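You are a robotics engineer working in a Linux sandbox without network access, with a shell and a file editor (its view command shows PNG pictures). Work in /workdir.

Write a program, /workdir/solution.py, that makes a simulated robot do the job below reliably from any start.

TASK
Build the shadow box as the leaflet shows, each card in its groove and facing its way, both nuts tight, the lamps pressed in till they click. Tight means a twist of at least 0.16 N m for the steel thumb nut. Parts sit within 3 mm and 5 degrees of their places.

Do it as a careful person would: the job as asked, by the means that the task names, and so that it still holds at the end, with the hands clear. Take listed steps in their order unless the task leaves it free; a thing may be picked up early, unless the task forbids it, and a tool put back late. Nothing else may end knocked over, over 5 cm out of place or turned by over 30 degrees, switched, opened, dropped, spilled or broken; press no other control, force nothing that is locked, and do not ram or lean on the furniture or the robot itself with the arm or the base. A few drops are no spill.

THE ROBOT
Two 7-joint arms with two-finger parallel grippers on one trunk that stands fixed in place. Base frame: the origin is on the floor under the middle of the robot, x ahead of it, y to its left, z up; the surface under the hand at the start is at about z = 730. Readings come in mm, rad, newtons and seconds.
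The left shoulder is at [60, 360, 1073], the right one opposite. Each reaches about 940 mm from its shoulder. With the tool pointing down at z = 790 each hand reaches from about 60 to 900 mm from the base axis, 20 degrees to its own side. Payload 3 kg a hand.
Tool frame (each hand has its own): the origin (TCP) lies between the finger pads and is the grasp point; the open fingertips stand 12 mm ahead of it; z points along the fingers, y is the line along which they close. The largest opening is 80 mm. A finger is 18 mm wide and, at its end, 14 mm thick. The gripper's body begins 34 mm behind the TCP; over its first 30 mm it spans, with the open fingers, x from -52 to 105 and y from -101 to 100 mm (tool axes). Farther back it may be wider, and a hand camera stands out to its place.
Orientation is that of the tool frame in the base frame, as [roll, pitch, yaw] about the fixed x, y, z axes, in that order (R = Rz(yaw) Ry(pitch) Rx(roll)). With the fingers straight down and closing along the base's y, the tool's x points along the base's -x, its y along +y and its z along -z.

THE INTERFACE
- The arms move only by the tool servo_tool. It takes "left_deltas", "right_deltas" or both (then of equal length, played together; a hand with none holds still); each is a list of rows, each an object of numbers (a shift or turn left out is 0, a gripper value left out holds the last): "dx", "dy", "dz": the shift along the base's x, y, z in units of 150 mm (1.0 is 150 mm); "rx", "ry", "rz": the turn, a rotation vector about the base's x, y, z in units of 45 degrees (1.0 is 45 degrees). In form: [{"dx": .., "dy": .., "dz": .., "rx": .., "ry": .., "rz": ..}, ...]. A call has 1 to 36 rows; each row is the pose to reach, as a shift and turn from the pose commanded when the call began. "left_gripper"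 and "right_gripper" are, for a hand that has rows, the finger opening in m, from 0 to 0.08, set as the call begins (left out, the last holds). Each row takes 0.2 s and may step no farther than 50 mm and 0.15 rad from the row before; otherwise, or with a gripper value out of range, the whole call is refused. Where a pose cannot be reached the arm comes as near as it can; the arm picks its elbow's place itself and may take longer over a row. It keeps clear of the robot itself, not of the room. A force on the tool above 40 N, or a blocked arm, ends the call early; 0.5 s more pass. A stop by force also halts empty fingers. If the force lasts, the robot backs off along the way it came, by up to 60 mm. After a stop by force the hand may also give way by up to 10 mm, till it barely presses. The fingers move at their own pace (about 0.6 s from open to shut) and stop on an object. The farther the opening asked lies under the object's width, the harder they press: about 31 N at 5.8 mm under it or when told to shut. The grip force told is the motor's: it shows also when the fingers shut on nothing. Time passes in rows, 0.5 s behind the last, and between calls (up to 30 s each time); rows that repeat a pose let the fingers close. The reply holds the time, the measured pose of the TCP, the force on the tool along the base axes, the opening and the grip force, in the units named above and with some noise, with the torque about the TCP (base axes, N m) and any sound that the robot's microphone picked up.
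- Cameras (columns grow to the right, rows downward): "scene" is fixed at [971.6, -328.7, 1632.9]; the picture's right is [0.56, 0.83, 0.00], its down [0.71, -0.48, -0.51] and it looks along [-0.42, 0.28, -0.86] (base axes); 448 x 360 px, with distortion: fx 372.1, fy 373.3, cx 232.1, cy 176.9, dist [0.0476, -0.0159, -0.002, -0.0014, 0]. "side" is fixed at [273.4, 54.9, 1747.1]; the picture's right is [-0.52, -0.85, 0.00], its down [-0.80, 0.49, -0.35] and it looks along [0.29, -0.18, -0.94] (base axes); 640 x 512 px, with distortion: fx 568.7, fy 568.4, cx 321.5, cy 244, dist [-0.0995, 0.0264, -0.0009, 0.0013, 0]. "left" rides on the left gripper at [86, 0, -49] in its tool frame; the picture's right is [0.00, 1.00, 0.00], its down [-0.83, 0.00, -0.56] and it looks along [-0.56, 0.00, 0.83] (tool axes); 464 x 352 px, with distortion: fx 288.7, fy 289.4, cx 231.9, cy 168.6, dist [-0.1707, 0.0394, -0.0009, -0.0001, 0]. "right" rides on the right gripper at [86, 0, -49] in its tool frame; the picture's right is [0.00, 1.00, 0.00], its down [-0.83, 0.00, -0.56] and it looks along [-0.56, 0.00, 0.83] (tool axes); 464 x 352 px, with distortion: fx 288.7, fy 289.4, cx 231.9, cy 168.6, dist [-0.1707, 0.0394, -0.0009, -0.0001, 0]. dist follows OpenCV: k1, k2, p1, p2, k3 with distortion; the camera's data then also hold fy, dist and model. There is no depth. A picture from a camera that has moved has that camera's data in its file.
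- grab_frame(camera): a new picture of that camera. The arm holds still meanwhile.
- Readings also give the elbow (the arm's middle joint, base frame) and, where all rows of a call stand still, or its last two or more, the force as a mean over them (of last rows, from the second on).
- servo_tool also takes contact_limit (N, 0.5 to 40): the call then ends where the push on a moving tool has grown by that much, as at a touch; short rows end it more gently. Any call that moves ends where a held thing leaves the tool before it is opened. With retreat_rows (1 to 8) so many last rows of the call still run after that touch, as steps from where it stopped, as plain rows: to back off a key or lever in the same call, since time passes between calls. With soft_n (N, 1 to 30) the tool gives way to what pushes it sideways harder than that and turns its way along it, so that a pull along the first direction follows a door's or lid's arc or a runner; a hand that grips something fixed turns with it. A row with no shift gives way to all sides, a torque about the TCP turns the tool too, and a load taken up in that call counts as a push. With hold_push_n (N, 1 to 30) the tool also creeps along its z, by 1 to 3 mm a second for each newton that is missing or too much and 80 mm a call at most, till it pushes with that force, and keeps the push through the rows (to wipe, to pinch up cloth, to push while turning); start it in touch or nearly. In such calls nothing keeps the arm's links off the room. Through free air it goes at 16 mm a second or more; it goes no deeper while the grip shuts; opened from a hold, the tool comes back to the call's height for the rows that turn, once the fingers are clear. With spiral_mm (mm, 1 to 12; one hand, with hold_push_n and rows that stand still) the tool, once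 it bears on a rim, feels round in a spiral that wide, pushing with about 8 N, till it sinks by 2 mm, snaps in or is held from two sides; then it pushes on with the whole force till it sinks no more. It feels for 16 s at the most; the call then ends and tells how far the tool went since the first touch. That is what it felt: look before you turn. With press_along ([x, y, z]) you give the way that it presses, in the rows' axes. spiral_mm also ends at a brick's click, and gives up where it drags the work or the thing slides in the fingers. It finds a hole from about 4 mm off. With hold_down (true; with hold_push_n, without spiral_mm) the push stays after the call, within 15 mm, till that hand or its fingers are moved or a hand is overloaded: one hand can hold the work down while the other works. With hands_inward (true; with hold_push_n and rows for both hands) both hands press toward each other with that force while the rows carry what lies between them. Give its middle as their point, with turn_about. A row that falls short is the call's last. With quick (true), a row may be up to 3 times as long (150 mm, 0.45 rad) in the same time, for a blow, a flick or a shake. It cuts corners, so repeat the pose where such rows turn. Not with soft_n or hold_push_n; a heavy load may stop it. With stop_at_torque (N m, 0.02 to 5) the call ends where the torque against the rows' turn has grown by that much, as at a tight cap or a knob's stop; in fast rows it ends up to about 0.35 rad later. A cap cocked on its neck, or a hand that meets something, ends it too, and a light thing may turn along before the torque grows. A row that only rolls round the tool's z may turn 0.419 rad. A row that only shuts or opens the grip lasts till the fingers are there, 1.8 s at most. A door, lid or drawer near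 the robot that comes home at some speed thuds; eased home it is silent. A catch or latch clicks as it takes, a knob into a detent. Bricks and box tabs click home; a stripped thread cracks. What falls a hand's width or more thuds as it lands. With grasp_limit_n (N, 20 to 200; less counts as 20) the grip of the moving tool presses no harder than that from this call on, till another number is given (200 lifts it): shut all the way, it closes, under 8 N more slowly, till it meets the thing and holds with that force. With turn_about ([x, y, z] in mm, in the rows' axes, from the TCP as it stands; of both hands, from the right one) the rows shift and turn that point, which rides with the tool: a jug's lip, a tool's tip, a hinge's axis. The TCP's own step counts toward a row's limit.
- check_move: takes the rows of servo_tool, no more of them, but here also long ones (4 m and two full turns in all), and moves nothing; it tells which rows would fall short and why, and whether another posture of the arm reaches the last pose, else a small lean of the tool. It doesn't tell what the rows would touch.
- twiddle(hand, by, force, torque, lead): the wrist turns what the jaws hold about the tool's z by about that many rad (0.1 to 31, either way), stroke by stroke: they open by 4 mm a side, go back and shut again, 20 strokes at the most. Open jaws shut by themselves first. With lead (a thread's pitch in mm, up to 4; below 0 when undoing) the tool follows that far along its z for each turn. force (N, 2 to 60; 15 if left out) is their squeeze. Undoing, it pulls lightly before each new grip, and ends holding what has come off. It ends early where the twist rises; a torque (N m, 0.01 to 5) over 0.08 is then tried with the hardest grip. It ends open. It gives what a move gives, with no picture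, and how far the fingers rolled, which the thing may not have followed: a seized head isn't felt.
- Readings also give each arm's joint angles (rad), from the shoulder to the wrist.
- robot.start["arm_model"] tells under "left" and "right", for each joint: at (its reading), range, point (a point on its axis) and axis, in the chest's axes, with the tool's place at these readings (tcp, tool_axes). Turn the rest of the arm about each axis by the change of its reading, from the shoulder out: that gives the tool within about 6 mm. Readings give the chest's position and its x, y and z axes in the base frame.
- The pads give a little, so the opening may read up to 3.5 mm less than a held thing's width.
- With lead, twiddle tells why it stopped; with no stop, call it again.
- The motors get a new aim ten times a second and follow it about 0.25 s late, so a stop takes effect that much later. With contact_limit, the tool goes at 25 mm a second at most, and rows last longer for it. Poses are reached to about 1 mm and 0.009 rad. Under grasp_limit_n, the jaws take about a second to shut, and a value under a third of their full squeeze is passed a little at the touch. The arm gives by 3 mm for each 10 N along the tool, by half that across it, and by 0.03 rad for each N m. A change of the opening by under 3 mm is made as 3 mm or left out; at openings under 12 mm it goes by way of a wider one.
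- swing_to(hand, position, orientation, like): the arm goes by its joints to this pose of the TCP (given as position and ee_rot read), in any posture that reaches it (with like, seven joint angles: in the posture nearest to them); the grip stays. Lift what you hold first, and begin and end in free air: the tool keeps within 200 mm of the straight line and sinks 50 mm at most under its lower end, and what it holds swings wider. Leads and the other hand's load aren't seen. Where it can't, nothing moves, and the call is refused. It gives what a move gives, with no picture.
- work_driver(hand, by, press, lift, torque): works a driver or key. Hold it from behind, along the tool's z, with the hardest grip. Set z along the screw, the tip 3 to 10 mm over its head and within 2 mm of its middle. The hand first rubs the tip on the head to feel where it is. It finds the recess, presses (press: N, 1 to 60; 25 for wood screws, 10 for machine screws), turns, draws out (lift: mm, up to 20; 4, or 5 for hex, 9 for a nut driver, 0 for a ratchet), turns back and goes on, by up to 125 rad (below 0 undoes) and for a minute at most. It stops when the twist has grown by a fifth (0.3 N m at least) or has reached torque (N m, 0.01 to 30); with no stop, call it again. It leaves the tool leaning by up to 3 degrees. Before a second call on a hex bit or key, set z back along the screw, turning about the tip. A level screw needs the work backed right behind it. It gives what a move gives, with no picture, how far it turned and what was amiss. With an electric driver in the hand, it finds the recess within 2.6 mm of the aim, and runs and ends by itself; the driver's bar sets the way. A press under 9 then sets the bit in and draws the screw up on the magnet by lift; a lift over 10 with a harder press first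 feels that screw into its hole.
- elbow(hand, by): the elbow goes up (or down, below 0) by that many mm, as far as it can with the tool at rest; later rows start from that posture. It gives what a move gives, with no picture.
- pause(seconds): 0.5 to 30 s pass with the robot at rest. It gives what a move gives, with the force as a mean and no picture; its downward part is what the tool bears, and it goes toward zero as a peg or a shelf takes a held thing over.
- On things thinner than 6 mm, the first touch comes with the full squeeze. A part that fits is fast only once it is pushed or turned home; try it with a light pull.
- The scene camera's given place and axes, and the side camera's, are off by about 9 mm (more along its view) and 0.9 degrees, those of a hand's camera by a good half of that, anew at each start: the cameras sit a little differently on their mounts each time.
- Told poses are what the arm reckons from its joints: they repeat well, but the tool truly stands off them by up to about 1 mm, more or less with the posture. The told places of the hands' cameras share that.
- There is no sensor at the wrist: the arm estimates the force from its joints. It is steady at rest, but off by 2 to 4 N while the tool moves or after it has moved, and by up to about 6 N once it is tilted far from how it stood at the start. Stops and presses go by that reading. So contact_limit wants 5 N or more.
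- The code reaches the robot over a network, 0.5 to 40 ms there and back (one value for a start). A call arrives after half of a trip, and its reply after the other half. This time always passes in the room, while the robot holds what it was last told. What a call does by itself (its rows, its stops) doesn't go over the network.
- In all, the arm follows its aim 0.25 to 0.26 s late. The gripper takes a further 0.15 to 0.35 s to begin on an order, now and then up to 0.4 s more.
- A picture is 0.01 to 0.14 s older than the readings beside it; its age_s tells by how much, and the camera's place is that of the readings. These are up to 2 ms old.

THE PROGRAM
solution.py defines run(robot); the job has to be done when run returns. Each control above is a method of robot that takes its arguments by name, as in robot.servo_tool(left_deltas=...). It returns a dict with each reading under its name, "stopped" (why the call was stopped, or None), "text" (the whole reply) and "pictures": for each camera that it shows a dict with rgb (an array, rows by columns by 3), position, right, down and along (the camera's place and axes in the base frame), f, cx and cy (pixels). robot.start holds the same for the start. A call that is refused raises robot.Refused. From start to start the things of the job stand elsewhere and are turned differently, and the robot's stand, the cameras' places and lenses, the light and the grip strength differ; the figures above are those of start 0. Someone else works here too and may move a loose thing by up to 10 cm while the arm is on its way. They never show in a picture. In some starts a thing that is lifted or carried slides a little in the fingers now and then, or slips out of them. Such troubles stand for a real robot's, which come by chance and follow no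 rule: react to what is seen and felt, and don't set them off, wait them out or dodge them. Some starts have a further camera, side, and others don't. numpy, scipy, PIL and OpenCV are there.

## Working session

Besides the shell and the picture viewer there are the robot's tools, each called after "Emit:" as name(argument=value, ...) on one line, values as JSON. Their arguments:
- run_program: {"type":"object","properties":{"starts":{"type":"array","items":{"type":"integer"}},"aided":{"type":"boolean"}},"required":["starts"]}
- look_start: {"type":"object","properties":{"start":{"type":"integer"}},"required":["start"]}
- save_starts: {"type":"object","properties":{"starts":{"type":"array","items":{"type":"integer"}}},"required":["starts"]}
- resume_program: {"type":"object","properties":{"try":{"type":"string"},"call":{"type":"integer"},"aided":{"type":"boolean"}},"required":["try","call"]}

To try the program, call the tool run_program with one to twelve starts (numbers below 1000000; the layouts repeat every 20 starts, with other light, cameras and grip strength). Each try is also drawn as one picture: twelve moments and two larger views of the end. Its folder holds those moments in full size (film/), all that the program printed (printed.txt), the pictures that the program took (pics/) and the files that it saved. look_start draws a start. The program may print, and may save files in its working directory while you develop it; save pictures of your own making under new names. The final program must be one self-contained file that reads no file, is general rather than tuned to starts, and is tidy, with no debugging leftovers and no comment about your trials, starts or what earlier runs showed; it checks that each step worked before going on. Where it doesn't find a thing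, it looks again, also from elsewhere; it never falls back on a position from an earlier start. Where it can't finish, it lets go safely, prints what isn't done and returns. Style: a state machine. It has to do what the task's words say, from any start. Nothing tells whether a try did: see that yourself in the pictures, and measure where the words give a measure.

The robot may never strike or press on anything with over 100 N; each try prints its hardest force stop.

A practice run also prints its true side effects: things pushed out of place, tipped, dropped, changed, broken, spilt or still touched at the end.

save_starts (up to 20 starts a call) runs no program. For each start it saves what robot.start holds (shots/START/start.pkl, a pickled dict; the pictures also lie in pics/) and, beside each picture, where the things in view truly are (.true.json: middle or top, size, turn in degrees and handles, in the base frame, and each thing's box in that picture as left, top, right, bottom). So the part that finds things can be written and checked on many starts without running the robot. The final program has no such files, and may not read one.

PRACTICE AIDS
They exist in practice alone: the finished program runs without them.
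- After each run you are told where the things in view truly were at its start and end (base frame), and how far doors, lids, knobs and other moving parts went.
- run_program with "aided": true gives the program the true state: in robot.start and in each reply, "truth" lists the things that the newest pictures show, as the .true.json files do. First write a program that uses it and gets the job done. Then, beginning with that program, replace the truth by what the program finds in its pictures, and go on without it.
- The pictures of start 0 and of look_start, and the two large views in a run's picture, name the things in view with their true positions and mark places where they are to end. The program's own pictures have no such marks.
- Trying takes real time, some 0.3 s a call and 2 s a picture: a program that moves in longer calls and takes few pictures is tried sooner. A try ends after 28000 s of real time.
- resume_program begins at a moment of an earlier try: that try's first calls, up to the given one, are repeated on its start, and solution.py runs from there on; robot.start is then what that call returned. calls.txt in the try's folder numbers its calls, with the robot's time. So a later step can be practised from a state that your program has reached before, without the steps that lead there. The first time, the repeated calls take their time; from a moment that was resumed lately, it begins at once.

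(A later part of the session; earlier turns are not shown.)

```bash
cd /workdir && wc -l src/*.py && cat src/g_job.py
```

```text
   16 src/a_head.py
  254 src/b_motion.py
   86 src/c_view.py
  124 src/d1_case.py
  183 src/d2_parts.py
   41 src/d3_cards.py
   87 src/e_space.py
  158 src/f_grasp.py
  463 src/g_job.py
 1412 total


# ---------------------------------------------------------------- the job

STUDS = {'right nut': (0, -76.5), 'left nut': (0, 76.5)}
SOCKETS = {'left lamp': (55.5, 35), 'right lamp': (55.5, -35)}
LID_TOP = 117.0

# Ways of looking: the point looked at, the distance, the yaw (for the right hand) and the pitch.
CASE_VIEWS = [((0, 0, 90), 235, yaw, pitch) for yaw, pitch in
              ((-60, 20), (-25, -8), (10, 25), (45, -5), (80, 22), (115, 0), (150, 20), (185, -5))]
CASE_VIEWS += [((122, 0, 10), 320, 90, 34), ((40, -130, 10), 320, 90, 34), ((-130, -30, 10), 320, 0, 34)]
RACK_VIEWS = [((-80, 215, 90), 230, 0, 10), ((60, 215, 90), 230, 0, 10), ((-17, 215, 100), 270, -90, 30)]
BOARD_VIEWS = [((122, 0, 10), 320, 90, 34), ((70, -200, 10), 320, 90, 34), ((-110, -210, 10), 320, 0, 34),
               ((-130, 0, 10), 320, 0, 34), ((-20, 130, 10), 320, 0, 34)]


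class Job:
    """The state machine. A state is a method that does one step, checks it and returns the next state."""

    def __init__(self, robot):
        self.robot = robot
        self.arms = self.right, self.left = Arm(robot, 'right'), Arm(robot, 'left')
        self.to_do = [*GROOVES, 'lid', *STUDS, *SOCKETS]
        self.cards, self.parts, self.lid, self.case = {}, [], None, Frame()
        self.at_work, self.held, self.part = None, None, None
        self.tries = collections.Counter()

    def run(self, state):
        while state:
            try:
                state = state()
            except (Trouble, self.robot.Refused) as trouble:
                print(f'{state.__name__}: {trouble}')
                state = self.recover(state)
        print('Not done: ' + ', '.join(self.to_do) if self.to_do else 'The shadow box is built.')

    def count(self, name, most):
        """Counts a try at something for the item in hand; returns how many came before it."""
        key = name, len(self.to_do)
        self.tries[key] += 1
        if self.tries[key] > most:
            raise Trouble('tried too often')
        return self.tries[key] - 1

    def recover(self, state):
        """Puts back what is held, lifts the hand clear and chooses where to go on."""
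        try:
            if self.held and self.holding():
                self.set_down(self.held)
            elif self.at_work:
                self.lift_clear()
        except (Trouble, self.robot.Refused) as trouble:
            print(f'putting back: {trouble}')
        key = 'setback', len(self.to_do)
        self.tries[key] += 1
        if self.tries[key] > 5 or state == self.finish:
            return None if state == self.finish else self.finish
        if state in (self.find_case, self.measure_left, self.read_rack, self.measure_right, self.check_card,
                     self.check_lid, self.read_sockets):
            return state
        return self.measure_case if self.to_do[0] in GROOVES and self.lid else self.survey

    # ------------------------------------------------------------ common moves

    def solids(self, without=None):
        solids = FIXTURES + part_solids(part for part in self.parts if part is not without)
        solids += [solid(*at, 0, 0, 138, radius=12) for name, at in SOCKETS.items() if name not in self.to_do]
        if 'pane' in self.to_do:
            solids.append(CARDS_IN_RACK)
        if self.lid not in (None, without):
            solids += lid_solids(self.lid)
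        return solids

    def go(self, arm, pose, grip=None):
        """Takes a hand over everything to a pose, with the other one out of the way."""
        if self.at_work not in (None, arm):
            self.park()
        self.at_work = arm
        way = route(arm, pose, self.solids(), self.held.level if self.held else LEVEL)
        if way is None:
            raise Trouble(f'no free way for the {arm.side} hand')
        arm.move(*way, grip=grip)
        arm.raise_elbow()

    def park(self):
        arm = self.at_work
        self.go(arm, arm.frame.pose_inward(arm.rest))
        self.at_work = None

    def look(self, arm, target, distance, yaw, pitch):
        pose = plan_view(arm, vec(*target), distance, yaw, pitch, self.solids())
        if pose is None:
            return []
        self.go(arm, pose, grip=80)
        return [arm.picture()]

    def look_round(self, arm, ways, turn=0):
        mirror = -1 if arm is self.left else 1
        return [view for target, distance, yaw, pitch in ways
                for view in self.look(arm, target, distance, mirror * yaw + turn, pitch)]

    def holding(self):
        return max(0.6, self.held.width - 4.5) < self.held.arm.width < self.held.opening - 3

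    def check_hold(self):
        if not self.holding():
            raise Trouble(f'the fingers stand {self.held.arm.width:.1f} mm apart on a thing of {self.held.width} mm')

    def take(self, grasp):
        arm = grasp.arm
        self.go(arm, shifted(grasp.pose, vec(0, 0, 30)), grip=grasp.opening)
        if arm.touch(grasp.pose, 8, 5):
            raise Trouble('the fingers met something on their way down')
        self.held = grasp
        arm.set_grip(0)
        self.check_hold()
        arm.move(shifted(grasp.pose, vec(0, 0, 30)), step=10)
        arm.move(at_height(grasp.pose, grasp.level))
        self.check_hold()

    def set_down(self, release):
        """Lowers what is held till it stands, feeling to both sides if it meets something, and lets go."""
        arm = release.arm
        for aside in (0, 1.5, -1.5):
            pose = shifted(release.pose, aside * attitude(release.pose)[:, 1])
            if aside:
                arm.move(shifted(arm.goal, vec(0, 0, 5)), at_height(pose, arm.goal[2] + 5))
            else:
                self.go(arm, shifted(pose, vec(0, 0, 42)))
            arm.touch(pose, 7, 5)
            print('   down', arm.pose - pose)
            self.check_hold()
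            if arm.pose[2] < pose[2] + 12:
                return self.lift_clear()
        raise Trouble('what is held cannot be set down')

    def lift_clear(self, opening=None):
        """Lets go of what is held and goes straight up."""
        arm = self.at_work
        if self.held:
            arm.set_grip(opening or self.held.opening)
        self.held = None
        arm.move(at_height(arm.goal, max(arm.goal[2], LEVEL)))

    def feel_top(self, at, expected):
        """The height of what stands at a point of the case, felt with shut fingers; None if there is nothing."""
        arm, pose = self.right, make_pose(self.case.outward([*at, expected + 12]))
        pose[3] = arm.middle_yaw(pose)
        self.go(arm, shifted(pose, vec(0, 0, 22)), grip=0)
        return arm.pose[2] - 12 if arm.touch(shifted(pose, vec(0, 0, -4)), 7, 2) else None

    # ------------------------------------------------------------ finding things

    def find_case(self):
        for arm in self.arms:
            arm.move(at_height(arm.goal, arm.rest[2]), arm.rest)
        views = []
        for pose in ((400, -60, 1130, 0, 0, 0), (450, -60, 1150, 0, 22, 0), (450, 200, 1150, 0, 12, 0),
                     (450, -200, 1150, 0, 12, 0)):
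            self.left.move(vec(*pose))
            views.append(self.left.picture())
            frame, score = find_board(views)
            if len(views) > 1 and score > 0.6:
                self.left.frame = self.right.frame = frame
                self.at_work = self.left
                return self.measure_left
        raise Trouble('the case is not in sight')

    def calibrate(self, arm):
        """Finds the case exactly, and with it how the hand's camera sits on its mount."""
        views = self.look_round(arm, CASE_VIEWS, 12 * self.count(arm.side, 4))
        rough, _ = find_board([view.place(Frame(), arm.mount_error) for view in views])
        frame, mount_error, share = calibrate(views, rough, arm.mount_error)
        if share < 0.7 or np.linalg.norm(frame.origin - arm.frame.origin) > 30:
            raise Trouble('the edges of the case are not clear')
        arm.frame, arm.mount_error = frame, mount_error

    def measure_left(self):
        self.calibrate(self.left)
        self.right.frame = self.left.frame
        return self.read_rack

    def read_rack(self):
        self.cards = match_cards(self.look_round(self.left, RACK_VIEWS, -20 * self.count('rack', 4)))
        if not self.cards:
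            raise Trouble('the cards in the rack cannot be told apart')
        return self.measure_right

    def measure_right(self):
        self.calibrate(self.right)
        return self.survey

    def measure_case(self):
        """Finds where the case has got to between its cleats."""
        arm = self.at_work or self.right
        views = self.look_round(arm, CASE_VIEWS[2:7])
        spread = vec(2, 2, 0.3, 1, 0, 0, 0, 0, 0, 0)
        frame, _, share = fit_edges(views, case_edges(), arm.frame, arm.mount_error, spread, (6, 3, 2, 2))
        if share < 0.6:
            raise Trouble('the edges of the case are not clear')
        self.case = Frame(*arm.frame.inward(frame.origin)[:2], 0, frame.yaw - arm.frame.yaw)
        return self.take_lid if self.to_do[0] == 'lid' else self.choose

    def survey(self):
        """Looks over the board for the lid and for the nuts and lamps that are still loose."""
        wanted = {kind: sum(name.endswith(kind) for name in self.to_do) for kind in ('nut', 'lamp')}
        self.parts, self.lid = [], None
        views = []
        for turn in (0, 70, -70):
            views += self.look_round(self.right, BOARD_VIEWS, turn)
            if 'lid' in self.to_do:
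                self.lid = self.lid or find_lid(views, self.solids())
            found = find_parts(views, self.solids_on_board())
            self.parts = [part for kind, count in wanted.items() for part in [p for p in found if p.kind == kind][:count]]
            if len(self.parts) == sum(wanted.values()) and (self.lid or 'lid' not in self.to_do):
                break
        return self.clear_gap if 'pane' in self.to_do else self.choose

    def solids_on_board(self):
        parts, self.parts = self.parts, []
        solids, self.parts = self.solids(), parts
        return solids

    def choose(self):
        if not self.to_do:
            return self.finish
        if self.to_do[0] in GROOVES:
            return self.take_card
        return self.measure_case if self.to_do[0] == 'lid' else self.take_part

    def done(self):
        print(f'{self.to_do.pop(0)} is in place')

    # ------------------------------------------------------------ parts behind the case

    def clear_gap(self):
        """Sees to parts that lie where no hand fits, while there is a card to push them out with."""
        for part in sorted(self.parts, key=lambda part: part.at[1]):
            if part.at[0] > 73 and part.at[1] < 145:
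                grasp, _ = plan_grasp([self.right], part, FIXTURES)
                if grasp is None or grasp.room(FIXTURES) < 4:
                    self.part = part
                    way_out = plane(np.arange(90, 161, 10), np.arange(-170, -99, 10), 0)
                    return self.move_lid if self.lid and distance_to(way_out, lid_solids(self.lid)).min() < 0 else self.rake
        return self.choose

    def move_lid(self):
        grasp = self.aim_at_lid()
        release = plan_lid_move(grasp, self.lid, self.solids(self.lid))
        if release:
            self.take(grasp)
            self.set_down(release)
            self.lid = Frame(*release.pose[:2], 6, release.pose[3] - grasp.pose[3] + self.lid.yaw).moved(5, 0, 0, 0)
        return self.rake

    def rake(self):
        self.count('rake', 6)
        arm = self.right
        self.look_closely(self.part)
        stroke = plan_stroke(arm, self.part, self.solids(self.part))
        if stroke is None:
            raise Trouble(f'there is no room to push the {self.part.kind} out')
        grasp = card_grasp(arm, min(self.cards[name][0] for name in GROOVES if name in self.to_do))
        self.take(grasp)
        self.go(arm, shifted(stroke[0], vec(0, 0, 25)))
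        if arm.touch(stroke[0], 7, 5):
            raise Trouble('the card came down on something')
        for pose in np.linspace(*stroke, 6)[1:]:
            met = arm.touch(pose, 9, 5)
            arm.picture(); st(arm); tell(self.robot, arm.frame, self.part.kind)
            if met:
                break
        arm.move(shifted(arm.goal, vec(0, 8, 0)))
        self.set_down(grasp)
        return self.survey

    # ------------------------------------------------------------ cards

    def take_card(self):
        slot, _ = self.cards[self.to_do[0]]
        grasps = [card_grasp(arm, slot) for arm in self.arms]
        self.take(max(grasps, key=lambda grasp: min(grasp.arm.ease(grasp.pose, at_height(grasp.pose, CARD_LEVEL)), 0.3)
                      + 0.1 * (grasp.arm is self.at_work)))
        return self.insert_card

    def insert_card(self):
        arm = self.held.arm
        pose = self.case.pose_outward(vec(GROOVES[self.to_do[0]], 0, 125, *self.held.pose[3:]))
        self.go(arm, at_height(pose, 214))
        self.check_hold()
        if arm.touch(pose, 7, 5):
            raise Trouble('the card does not go into its groove')
        self.check_hold()
        self.lift_clear(14)
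        return self.check_card

    def check_card(self):
        name, arm = self.to_do[0], self.at_work
        x, y, _ = self.case.outward([GROOVES[name], 0, 0])
        views = self.look(arm, (x - 70, y, 110), 170, arm.goal[3], 26)
        bar, above = (band_tints(views, x, y, z) for z in (103, 119))
        print('   tint', bar, above, self.cards[name][1], tint_gap(bar, self.cards[name][1]), tint_gap(above, self.cards[name][1]))
        self.done()
        return self.choose

    # ------------------------------------------------------------ lid

    def aim_at_lid(self):
        if self.lid is None:
            raise Trouble('the lid is not in sight')
        views = self.look(self.right, self.lid.origin, 230, 45, 34)
        lid, agreeing = fit_lid(views[0], self.lid, 5) if views else (None, 0)
        if agreeing < 3:
            raise Trouble('the lid is not where it was')
        self.lid = lid
        grasp = best_grasp([(lid_grasp(self.right, lid, 90), 0), (lid_grasp(self.right, lid, -90), 1)], self.solids(lid))
        if grasp is None:
            raise Trouble('there is no room to take the lid')
        return grasp

    def take_lid(self):
        self.take(self.aim_at_lid())
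        return self.place_lid

    def place_lid(self):
        arm = self.right
        pose = arm.unwound(self.case.pose_outward(vec(-5, 0, 127, self.held.pose[3] - self.lid.yaw, 0, 0)))
        self.go(arm, at_height(pose, 160))
        arm.touch(pose)
        if arm.pose[2] > 137:
            arm.press(10, spiral_mm=4)
            arm.touch(at_height(arm.goal, 127))
        self.check_hold()
        if arm.pose[2] > 138:
            raise Trouble('the lid does not go over the studs')
        self.lift_clear()
        self.lid = None
        return self.check_lid

    def check_lid(self):
        top = self.feel_top((-5, 0), LID_TOP + 18)
        print('   lid top', top)
        self.done()
        return self.read_sockets

    def read_sockets(self):
        """Takes the case's place from the open lamp holes in its lid."""
        holes = np.array([(*at, 5) for name, at in SOCKETS.items() if name in self.to_do])
        lid = self.case.moved(0, 0, LID_TOP, 0)
        views = self.look(self.right, lid.outward([50, 0, 0]), 170, 45 + 45 * self.count('sockets', 4), 34)
        lid, agreeing = fit_lid(views[0], lid, 5, holes) if views else (None, 0)
        if agreeing < len(holes):
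            raise Trouble('the lamp holes are not in sight')
        self.case = Frame(*lid.origin[:2], 0, lid.yaw)
        print('   case', self.case.origin, self.case.yaw)
        return self.choose

    # ------------------------------------------------------------ nuts and lamps

    def look_closely(self, part):
        views = self.look(self.right, part.at + vec(0, 0, 11), 190, self.right.goal[3], 34)
        near = [seen for seen in find_parts(views, self.solids_on_board()) if seen.kind == part.kind
                and np.linalg.norm(seen.at - part.at) < 20] if views else []
        if not near:
            raise Trouble(f'the {part.kind} is not where it was')
        part.at, part.yaw = near[0].at, near[0].yaw

    def take_part(self):
        self.count('take', 10)
        kind = self.to_do[0].split()[1]
        wanted = [part for part in self.parts if part.kind == kind]
        in_the_way = [part for part in self.parts if part.kind != kind
                      and any(np.linalg.norm(part.at - other.at) < 130 for other in wanted)]
        for part in wanted + in_the_way:
            if plan_grasp(self.arms, part, self.solids(part))[0]:
                self.look_closely(part)
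                grasp, working = plan_grasp(self.arms, part, self.solids(part))
                if grasp:
                    self.part = part
                    self.parts.remove(part)
                    self.take(grasp)
                    if not working or part.kind != kind or grasp.arm is self.left:
                        return self.move_part
                    return self.start_nut if kind == 'nut' else self.insert_lamp
        raise Trouble(f'no {kind} can be taken')

    def move_part(self):
        release, part = plan_set_down(self.held, self.part, self.right, self.solids())
        if release is None:
            raise Trouble(f'there is no free place for the {self.part.kind}')
        self.set_down(release)
        self.parts.insert(0, part)
        return self.take_part

    def start_nut(self):
        arm, pose = self.right, make_pose(self.case.outward([*STUDS[self.to_do[0]], 134]))
        pose[3] = arm.middle_yaw(pose)
        self.go(arm, at_height(pose, 153))
        arm.touch(pose, 6, 2)
        print('   nut touch', arm.pose)
        arm.press(8, spiral_mm=4)
        print('   nut spiral', arm.pose, arm.reply['stopped'])
        self.check_hold()
        if arm.pose[2] > 141:
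            raise Trouble('the nut does not go onto the stud')
        arm.set_grip(36)
        self.held = None
        arm.move(at_height(pose, 138), step=3)
        return self.tighten_nut

    def tighten_nut(self):
        arm = self.right
        for _ in range(6):
            stopped = arm.twiddle(by=31, force=15, torque=0.3, lead=1)
            print('   twiddle', arm.pose, stopped)
            if stopped:
                break
        if 'torque asked for' not in (stopped or ''):
            raise Trouble(f'the nut does not get tight: {stopped}')
        self.lift_clear()
        print('   nut top', self.feel_top(STUDS[self.to_do[0]], LID_TOP + 13))
        self.done()
        return self.read_sockets

    def insert_lamp(self):
        arm, socket = self.right, self.case.outward([*SOCKETS[self.to_do[0]], LID_TOP])
        entry = plan_lamp_entry(self.held, self.part, socket, self.solids())
        if entry is None:
            raise Trouble('there is no room to put the lamp in')
        self.go(arm, shifted(entry.pose, vec(0, 0, 22)))
        self.check_hold()
        arm.picture()
        met = arm.touch(entry.pose, 7, 2)
        print('   lamp touch', met, arm.pose, entry.pose, arm.read('contact_force'))
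        if arm.pose[2] > entry.pose[2] + 6:
            arm.press(8, spiral_mm=4, press_along=[0, 0, -1])
            print('   lamp spiral', arm.pose, arm.reply['stopped'])
        arm.picture()
        if arm.pose[2] > entry.pose[2] + 6:
            raise Trouble('the lamp does not go into its hole')
        self.lift_clear()
        return self.press_lamp

    def press_lamp(self):
        arm = self.right
        print('   lamp top', self.feel_top(SOCKETS[self.to_do[0]], LID_TOP + 20))
        arm.press(30, rows=15)
        print('   pressed', arm.pose, arm.read('contact_force'), arm.reply.get('heard'))
        self.lift_clear()
        self.done()
        return self.read_sockets if self.to_do else self.finish

    def finish(self):
        if self.at_work:
            self.lift_clear()
            self.park()
        return None


def run(robot):
    job = Job(robot)
    job.run(job.find_case)
```

```bash
cd /workdir && cat src/a_head.py src/b_motion.py src/c_view.py
```

```text
"""Builds the shadow box: eight cards, the lid, two thumb nuts and two lamps.

Lengths are in mm and angles in degrees. A pose is [x, y, z, yaw, pitch, roll]: with all angles
zero the fingers point down and close along y, and the hand camera looks ahead along x; a positive
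pitch lifts the camera. Once the case is found, everything is given in the board frame: the origin
lies on the board under the middle of the case, x points to the case's back, y to its left, z up.
"""
import collections
import itertools

import cv2
import numpy as np
from scipy import ndimage
from scipy.optimize import least_squares, linear_sum_assignment
from scipy.spatial.transform import Rotation


# ---------------------------------------------------------------- geometry

DOWN = np.diag([-1.0, 1.0, -1.0])
CAMERA_AT = np.array([86.0, 0.0, -49.0])
CAMERA_AXIS = np.array([-0.562, 0.0, 0.827])


class Trouble(Exception):
    """A step did not go as it should; the text says what happened."""


def vec(*values):
    return np.array(values, float)


def spin(rotation_vector):
    return cv2.Rodrigues(np.asarray(rotation_vector, float))[0]


def about_z(degrees):
    return spin([0, 0, np.radians(degrees)])


def wrap(degrees, period=360.0):
    return (degrees + period / 2) % period - period / 2


def heading(degrees):
    return about_z(degrees)[:, 0]


def make_pose(point, yaw=0.0, pitch=0.0, roll=0.0):
    return vec(*point, yaw, pitch, roll)


def at_height(pose, z):
    return vec(*pose[:2], z, *pose[3:])


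def shifted(pose, shift):
    return vec(*(pose[:3] + shift), *pose[3:])


def attitude(pose):
    return Rotation.from_euler('ZYX', pose[3:], degrees=True).as_matrix() @ DOWN


def viewpoint(target, distance, yaw, pitch):
    """The pose from which the hand camera has the target in the middle of its picture."""
    axes = attitude(vec(0, 0, 0, yaw, pitch, 0))
    return make_pose(target - axes @ (CAMERA_AT + distance * CAMERA_AXIS), yaw, pitch)


class Frame:
    """A frame that is shifted, and turned about the vertical."""

    def __init__(self, x=0.0, y=0.0, z=0.0, yaw=0.0):
        self.origin, self.yaw, self.axes = vec(x, y, z), yaw, about_z(yaw)

    def outward(self, points):
        return np.asarray(points, float) @ self.axes.T + self.origin

    def inward(self, points):
        return (np.asarray(points, float) - self.origin) @ self.axes

    def pose_outward(self, pose):
        return make_pose(self.outward(pose[:3]), pose[3] + self.yaw, *pose[4:])

    def pose_inward(self, pose):
        return make_pose(self.inward(pose[:3]), pose[3] - self.yaw, *pose[4:])

    def moved(self, x, y, z, yaw):
        return Frame(*self.outward([x, y, z]), self.yaw + yaw)


# ---------------------------------------------------------------- arms

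class Linkage:
    """The joints of one arm, in the base frame; tells how well a pose can be reached."""

    def __init__(self, start, side):
        model = start['arm_model'][side]
        chest, axes = np.array(start['chest position']), np.array(start['chest axes'])
        self.at, self.limits = np.array(model['at']), np.array(model['range'])
        self.points = np.array(model['point']) @ axes + chest
        self.axes = np.array(model['axis']) @ axes
        self.tcp = np.array(model['tcp']) @ axes + chest
        self.tool = (np.array(model['tool_axes']) @ axes).T
        self.shoulder = self.points[0]
        self.sense = np.sign(self.axes[0, 2])

    def forward(self, joints):
        turn, shift, points, axes = np.eye(3), np.zeros(3), [], []
        for point, axis, angle in zip(self.points, self.axes, joints - self.at):
            points.append(turn @ point + shift)
            axes.append(turn @ axis)
            step = spin(axes[-1] * angle)
            turn, shift = step @ turn, step @ (shift - points[-1]) + points[-1]
        return turn @ self.tcp + shift, turn @ self.tool, np.array(points), np.array(axes)

    def solve(self, pose):
        """Joint angles for a pose with the elbow straight above the arm's line, or None."""
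        away = pose[:2] - self.shoulder[:2]
        bearing = np.arctan2(away[1], away[0])
        joints = vec(self.sense * bearing, 0.2, 0, 2.0, 0, 1.0, self.sense * (bearing - np.radians(pose[3])))
        free, wanted = [0, 1, 3, 4, 5, 6], attitude(pose)
        for _ in range(25):
            tcp, tool, points, axes = self.forward(joints)
            error = np.r_[(pose[:3] - tcp) / 300, cv2.Rodrigues(wanted @ tool.T)[0].ravel()]
            if np.abs(error).max() < 2e-3:
                return joints
            jacobian = np.c_[np.cross(axes, tcp - points) / 300, axes][free].T
            step = np.linalg.solve(jacobian.T @ jacobian + 1e-3 * np.eye(6), jacobian.T @ error)
            joints[free] += step / max(1, np.abs(step).max() / 0.4)
        return None

    def margin(self, joints):
        """Radians to the nearest joint limit or to the stretched elbow."""
        if joints is None:
            return -1.0
        to_limits = np.minimum(joints - self.limits[:, 0], self.limits[:, 1] - joints)
        return min(to_limits.min(), joints[3] - 0.6)


class Arm:
    """One arm with its gripper and camera. Poses go in and out in self.frame."""

    def __init__(self, robot, side):
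        self.robot, self.side = robot, side
        self.linkage = Linkage(robot.start, side)
        self.rest = vec(450, 520 if side == 'left' else -520, 1100, 0, 0, 0)
        self.frame = Frame()
        self.mount_error = np.zeros(6)
        self.reply = robot.start
        self.aim = self._measured()

    def read(self, name):
        return np.array(self.reply[f'{self.side}_{name}'], float)

    def _measured(self):
        axes = Rotation.from_euler('xyz', self.read('ee_rot')).as_matrix() @ DOWN
        yaw, pitch, roll = Rotation.from_matrix(axes).as_euler('ZYX', degrees=True)
        away = self.read('position')[:2] - self.linkage.shoulder[:2]
        by_joints = np.degrees(np.arctan2(away[1], away[0]) - self.linkage.sense * self.read('joint angles')[6])
        return make_pose(self.read('position'), by_joints + wrap(yaw - by_joints), pitch, roll)

    @property
    def pose(self):
        return self.frame.pose_inward(self._measured())

    @property
    def goal(self):
        return self.frame.pose_inward(self.aim)

    @property
    def width(self):
        return float(self.read('width'))

    def middle_yaw(self, pose):
        """The yaw at which the wrist stands in the middle of its range."""
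        away = self.frame.outward(pose[:3])[:2] - self.linkage.shoulder[:2]
        bearing = np.arctan2(away[1], away[0]) - self.linkage.sense * self.linkage.limits[6].mean()
        return np.degrees(bearing) - self.frame.yaw

    def unwound(self, pose):
        middle = self.middle_yaw(pose)
        return make_pose(pose[:3], middle + wrap(pose[3] - middle), *pose[4:])

    def joints(self, pose):
        return self.linkage.solve(self.frame.pose_outward(pose))

    def ease(self, *poses):
        return min(self.linkage.margin(self.joints(pose)) for pose in poses)

    def _rows(self, poses):
        back = attitude(self.aim).T
        keys = 'dx', 'dy', 'dz', 'rx', 'ry', 'rz'
        return [dict(zip(keys, np.r_[(pose[:3] - self.aim[:3]) / 150,
                                     Rotation.from_matrix(attitude(pose) @ back).as_rotvec() / (np.pi / 4)].tolist()))
                for pose in poses]

    def _servo(self, poses, grip=None, **options):
        """One call of the servo; returns why it ended early, or None."""
        options[f'{self.side}_deltas'] = self._rows(poses)
        if grip is not None:
            options[f'{self.side}_gripper'] = float(grip) / 1000
        self.reply = self.robot.servo_tool(**options)
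        stopped, reached = self.reply['stopped'], self._measured()
        miss = max(np.linalg.norm((reached - poses[-1])[:3]), 2 * np.abs(reached - poses[-1])[3:].max())
        if not stopped and miss > 5 and 'out of reach' in self.reply['text']:
            stopped = 'out of reach'
        self.aim = reached if stopped or miss > 1.5 else poses[-1]
        return stopped

    def try_move(self, *waypoints, step=45.0, grip=None, **options):
        """Goes through the waypoints in straight lines; returns why it stopped, or None."""
        poses, last = [], self.aim
        for pose in map(self.frame.pose_outward, waypoints):
            change = pose - last
            if poses and np.abs(change).max() < 0.01:
                continue
            count = int(np.ceil(max(np.linalg.norm(change[:3]) / step, np.linalg.norm(change[3:]) / 7.5, 1)))
            poses += [last + change * k / count for k in range(1, count + 1)] + [pose]
            last = pose
        poses.pop()
        while poses:
            count = sum(1 for _ in itertools.takewhile(lambda p: np.abs(p - self.aim)[3:].sum() < 165, poses[:36]))
            stopped = self._servo(poses[:count], grip, **options)
            if stopped:
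                return stopped
            poses = poses[count:]
        return None

    def move(self, *waypoints, **options):
        stopped = self.try_move(*waypoints, **options)
        if stopped:
            raise Trouble(f'the {self.side} arm stopped: {stopped}')

    def raise_elbow(self):
        """Brings the elbow back above the arm's line where it has swung aside."""
        joints = self.linkage.solve(self.aim)
        if joints is not None:
            sag = self.linkage.forward(joints)[2][3, 2] - self.read('elbow')[2]
            if sag > 12:
                self.reply = self.robot.elbow(hand=self.side, by=float(sag))

        """Opens or shuts the fingers on the spot; returns the opening reached."""
        self._servo([self.aim] * 4, opening)
        return self.width

    def touch(self, pose, force=7.0, step=3.0):
        """Goes slowly toward a pose; returns whether it met something on the way."""
        stopped = self.try_move(pose, step=step, contact_limit=force)
        if stopped and 'force' not in stopped:
            raise Trouble(f'the {self.side} arm stopped: {stopped}')
        return bool(stopped)

    def press(self, force, rows=6, **options):
        """Pushes on the spot with a set force."""
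        stopped = self._servo([self.aim] * rows, hold_push_n=force, **options)
        self.aim = self._measured()
        return stopped

    def twiddle(self, **options):
        """Turns what stands between the fingers; returns why it ended early, or None."""
        self.reply = self.robot.twiddle(hand=self.side, **options)
        self.aim = self._measured()
        return self.reply['stopped']

    def picture(self):
        picture = self.robot.grab_frame(camera=self.side)['pictures'][self.side]
        return View(picture, self.width, self.frame, self.mount_error)


# ---------------------------------------------------------------- pictures

def box_corners(x, y, z):
    return np.array(list(itertools.product(x, y, z)), float)


def warmth(rgb):
    """High on wood, low on the grey board, whatever the brightness."""
    return (rgb[..., 0] - rgb[..., 2]) / (rgb.sum(-1) + 15)


class View:
    """A hand camera's picture, with the camera's place in a frame."""

    def __init__(self, picture, opening, frame=Frame(), mount_error=np.zeros(6)):
        self.rgb = picture['rgb'].astype(np.float32)
        self.light = np.log(self.rgb.mean(-1) + 4)
        self.cream = self.light + 4 * warmth(self.rgb)
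        self.focal, self.middle = vec(picture['f'], picture['fy']), vec(picture['cx'], picture['cy'])
        self.distortion = np.array(picture['dist'], float)
        u, _, v = np.linalg.svd(np.array([picture['right'], picture['down'], picture['along']], float).T)
        self.told_axes, self.told_position = u @ v, np.array(picture['position'], float)
        self.free = self._beside_fingers(opening, mount_error)
        self.place(frame, mount_error)

    def place(self, frame, mount_error):
        self.position = frame.inward(self.told_position + self.told_axes @ mount_error[:3])
        self.axes = frame.axes.T @ self.told_axes @ spin(mount_error[3:] / 1000)
        return self

    def _beside_fingers(self, opening, mount_error):
        """Marks the pixels that the fingers do not hide."""
        axes = np.c_[vec(0, 1, 0), np.cross(CAMERA_AXIS, vec(0, 1, 0)), CAMERA_AXIS]
        self.position, self.axes = CAMERA_AT + axes @ mount_error[:3], axes @ spin(mount_error[3:] / 1000)
        free, slack = np.ones(self.rgb.shape[:2], np.uint8), 3 if mount_error.any() else 8
        for side in (1, -1):
            inner, across = opening / 2 - slack, (-10 - slack, 10 + slack)
            corners = np.r_[box_corners(across, (side * inner, side * (inner + 14 + 2 * slack)), (-9, 12 + slack)),
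                            box_corners(across, (side * (inner + 10), side * (inner + 26 + 2 * slack)), (-22, -34))]
            self._blank(free, corners)
        return free.astype(np.float32)

    def _blank(self, mask, points):
        seen = (points - self.position) @ self.axes
        points = points[np.linalg.norm(seen[:, :2], axis=1) < 2.5 * seen[:, 2]]
        if len(points):
            cv2.fillConvexPoly(mask, cv2.convexHull(np.round(self.project(points)).astype(np.int32)), 0)

    def beside(self, solids):
        """Marks the pixels that neither the fingers nor these solids hide."""
        free = self.free.astype(np.uint8)
        for frame, half, radius in solids:
            x, y = half + radius
            cuts = np.linspace(-x, x, int(x / 30) + 2), np.linspace(-y, y, int(y / 30) + 2)
            for xs, ys in itertools.product(*(zip(cut, cut[1:]) for cut in cuts)):
                self._blank(free, frame.outward(box_corners(xs, ys, (-frame.origin[2], 0))))
        return free.astype(np.float32)

    def project(self, points):
        seen = (np.asarray(points, float) - self.position) @ self.axes
        depth = np.maximum(seen[..., 2], 1.0)
        x, y = seen[..., 0] / depth, seen[..., 1] / depth
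        k1, k2, p1, p2, _ = self.distortion
        r = np.minimum(x * x + y * y, 2.0)
        radial = 1 + k1 * r + k2 * r * r
        return np.stack([x * radial + 2 * p1 * x * y + p2 * (r + 2 * x * x),
                         y * radial + 2 * p2 * x * y + p1 * (r + 2 * y * y)], -1) * self.focal + self.middle

    @staticmethod
    def pick(image, pixels):
        grid = np.clip(pixels, -9, 9999).reshape(-1, pixels.shape[-2], 2).astype(np.float32)
        return cv2.remap(image, grid, None, cv2.INTER_LINEAR).reshape(pixels.shape[:-1] + image.shape[2:])

    def colours(self, pixels):
        """The colours at these pixels, and which of them lie in the free part of the picture."""
        return self.pick(self.rgb, pixels), self.pick(self.free, pixels) > 0.999

    def sample(self, points):
        return self.colours(self.project(points))


def plane(xs, ys, z):
    """A level grid of points; rows run along x and columns along y."""
    return np.stack(np.broadcast_arrays(np.asarray(xs, float)[:, None], np.asarray(ys, float)[None], float(z)), -1)
```

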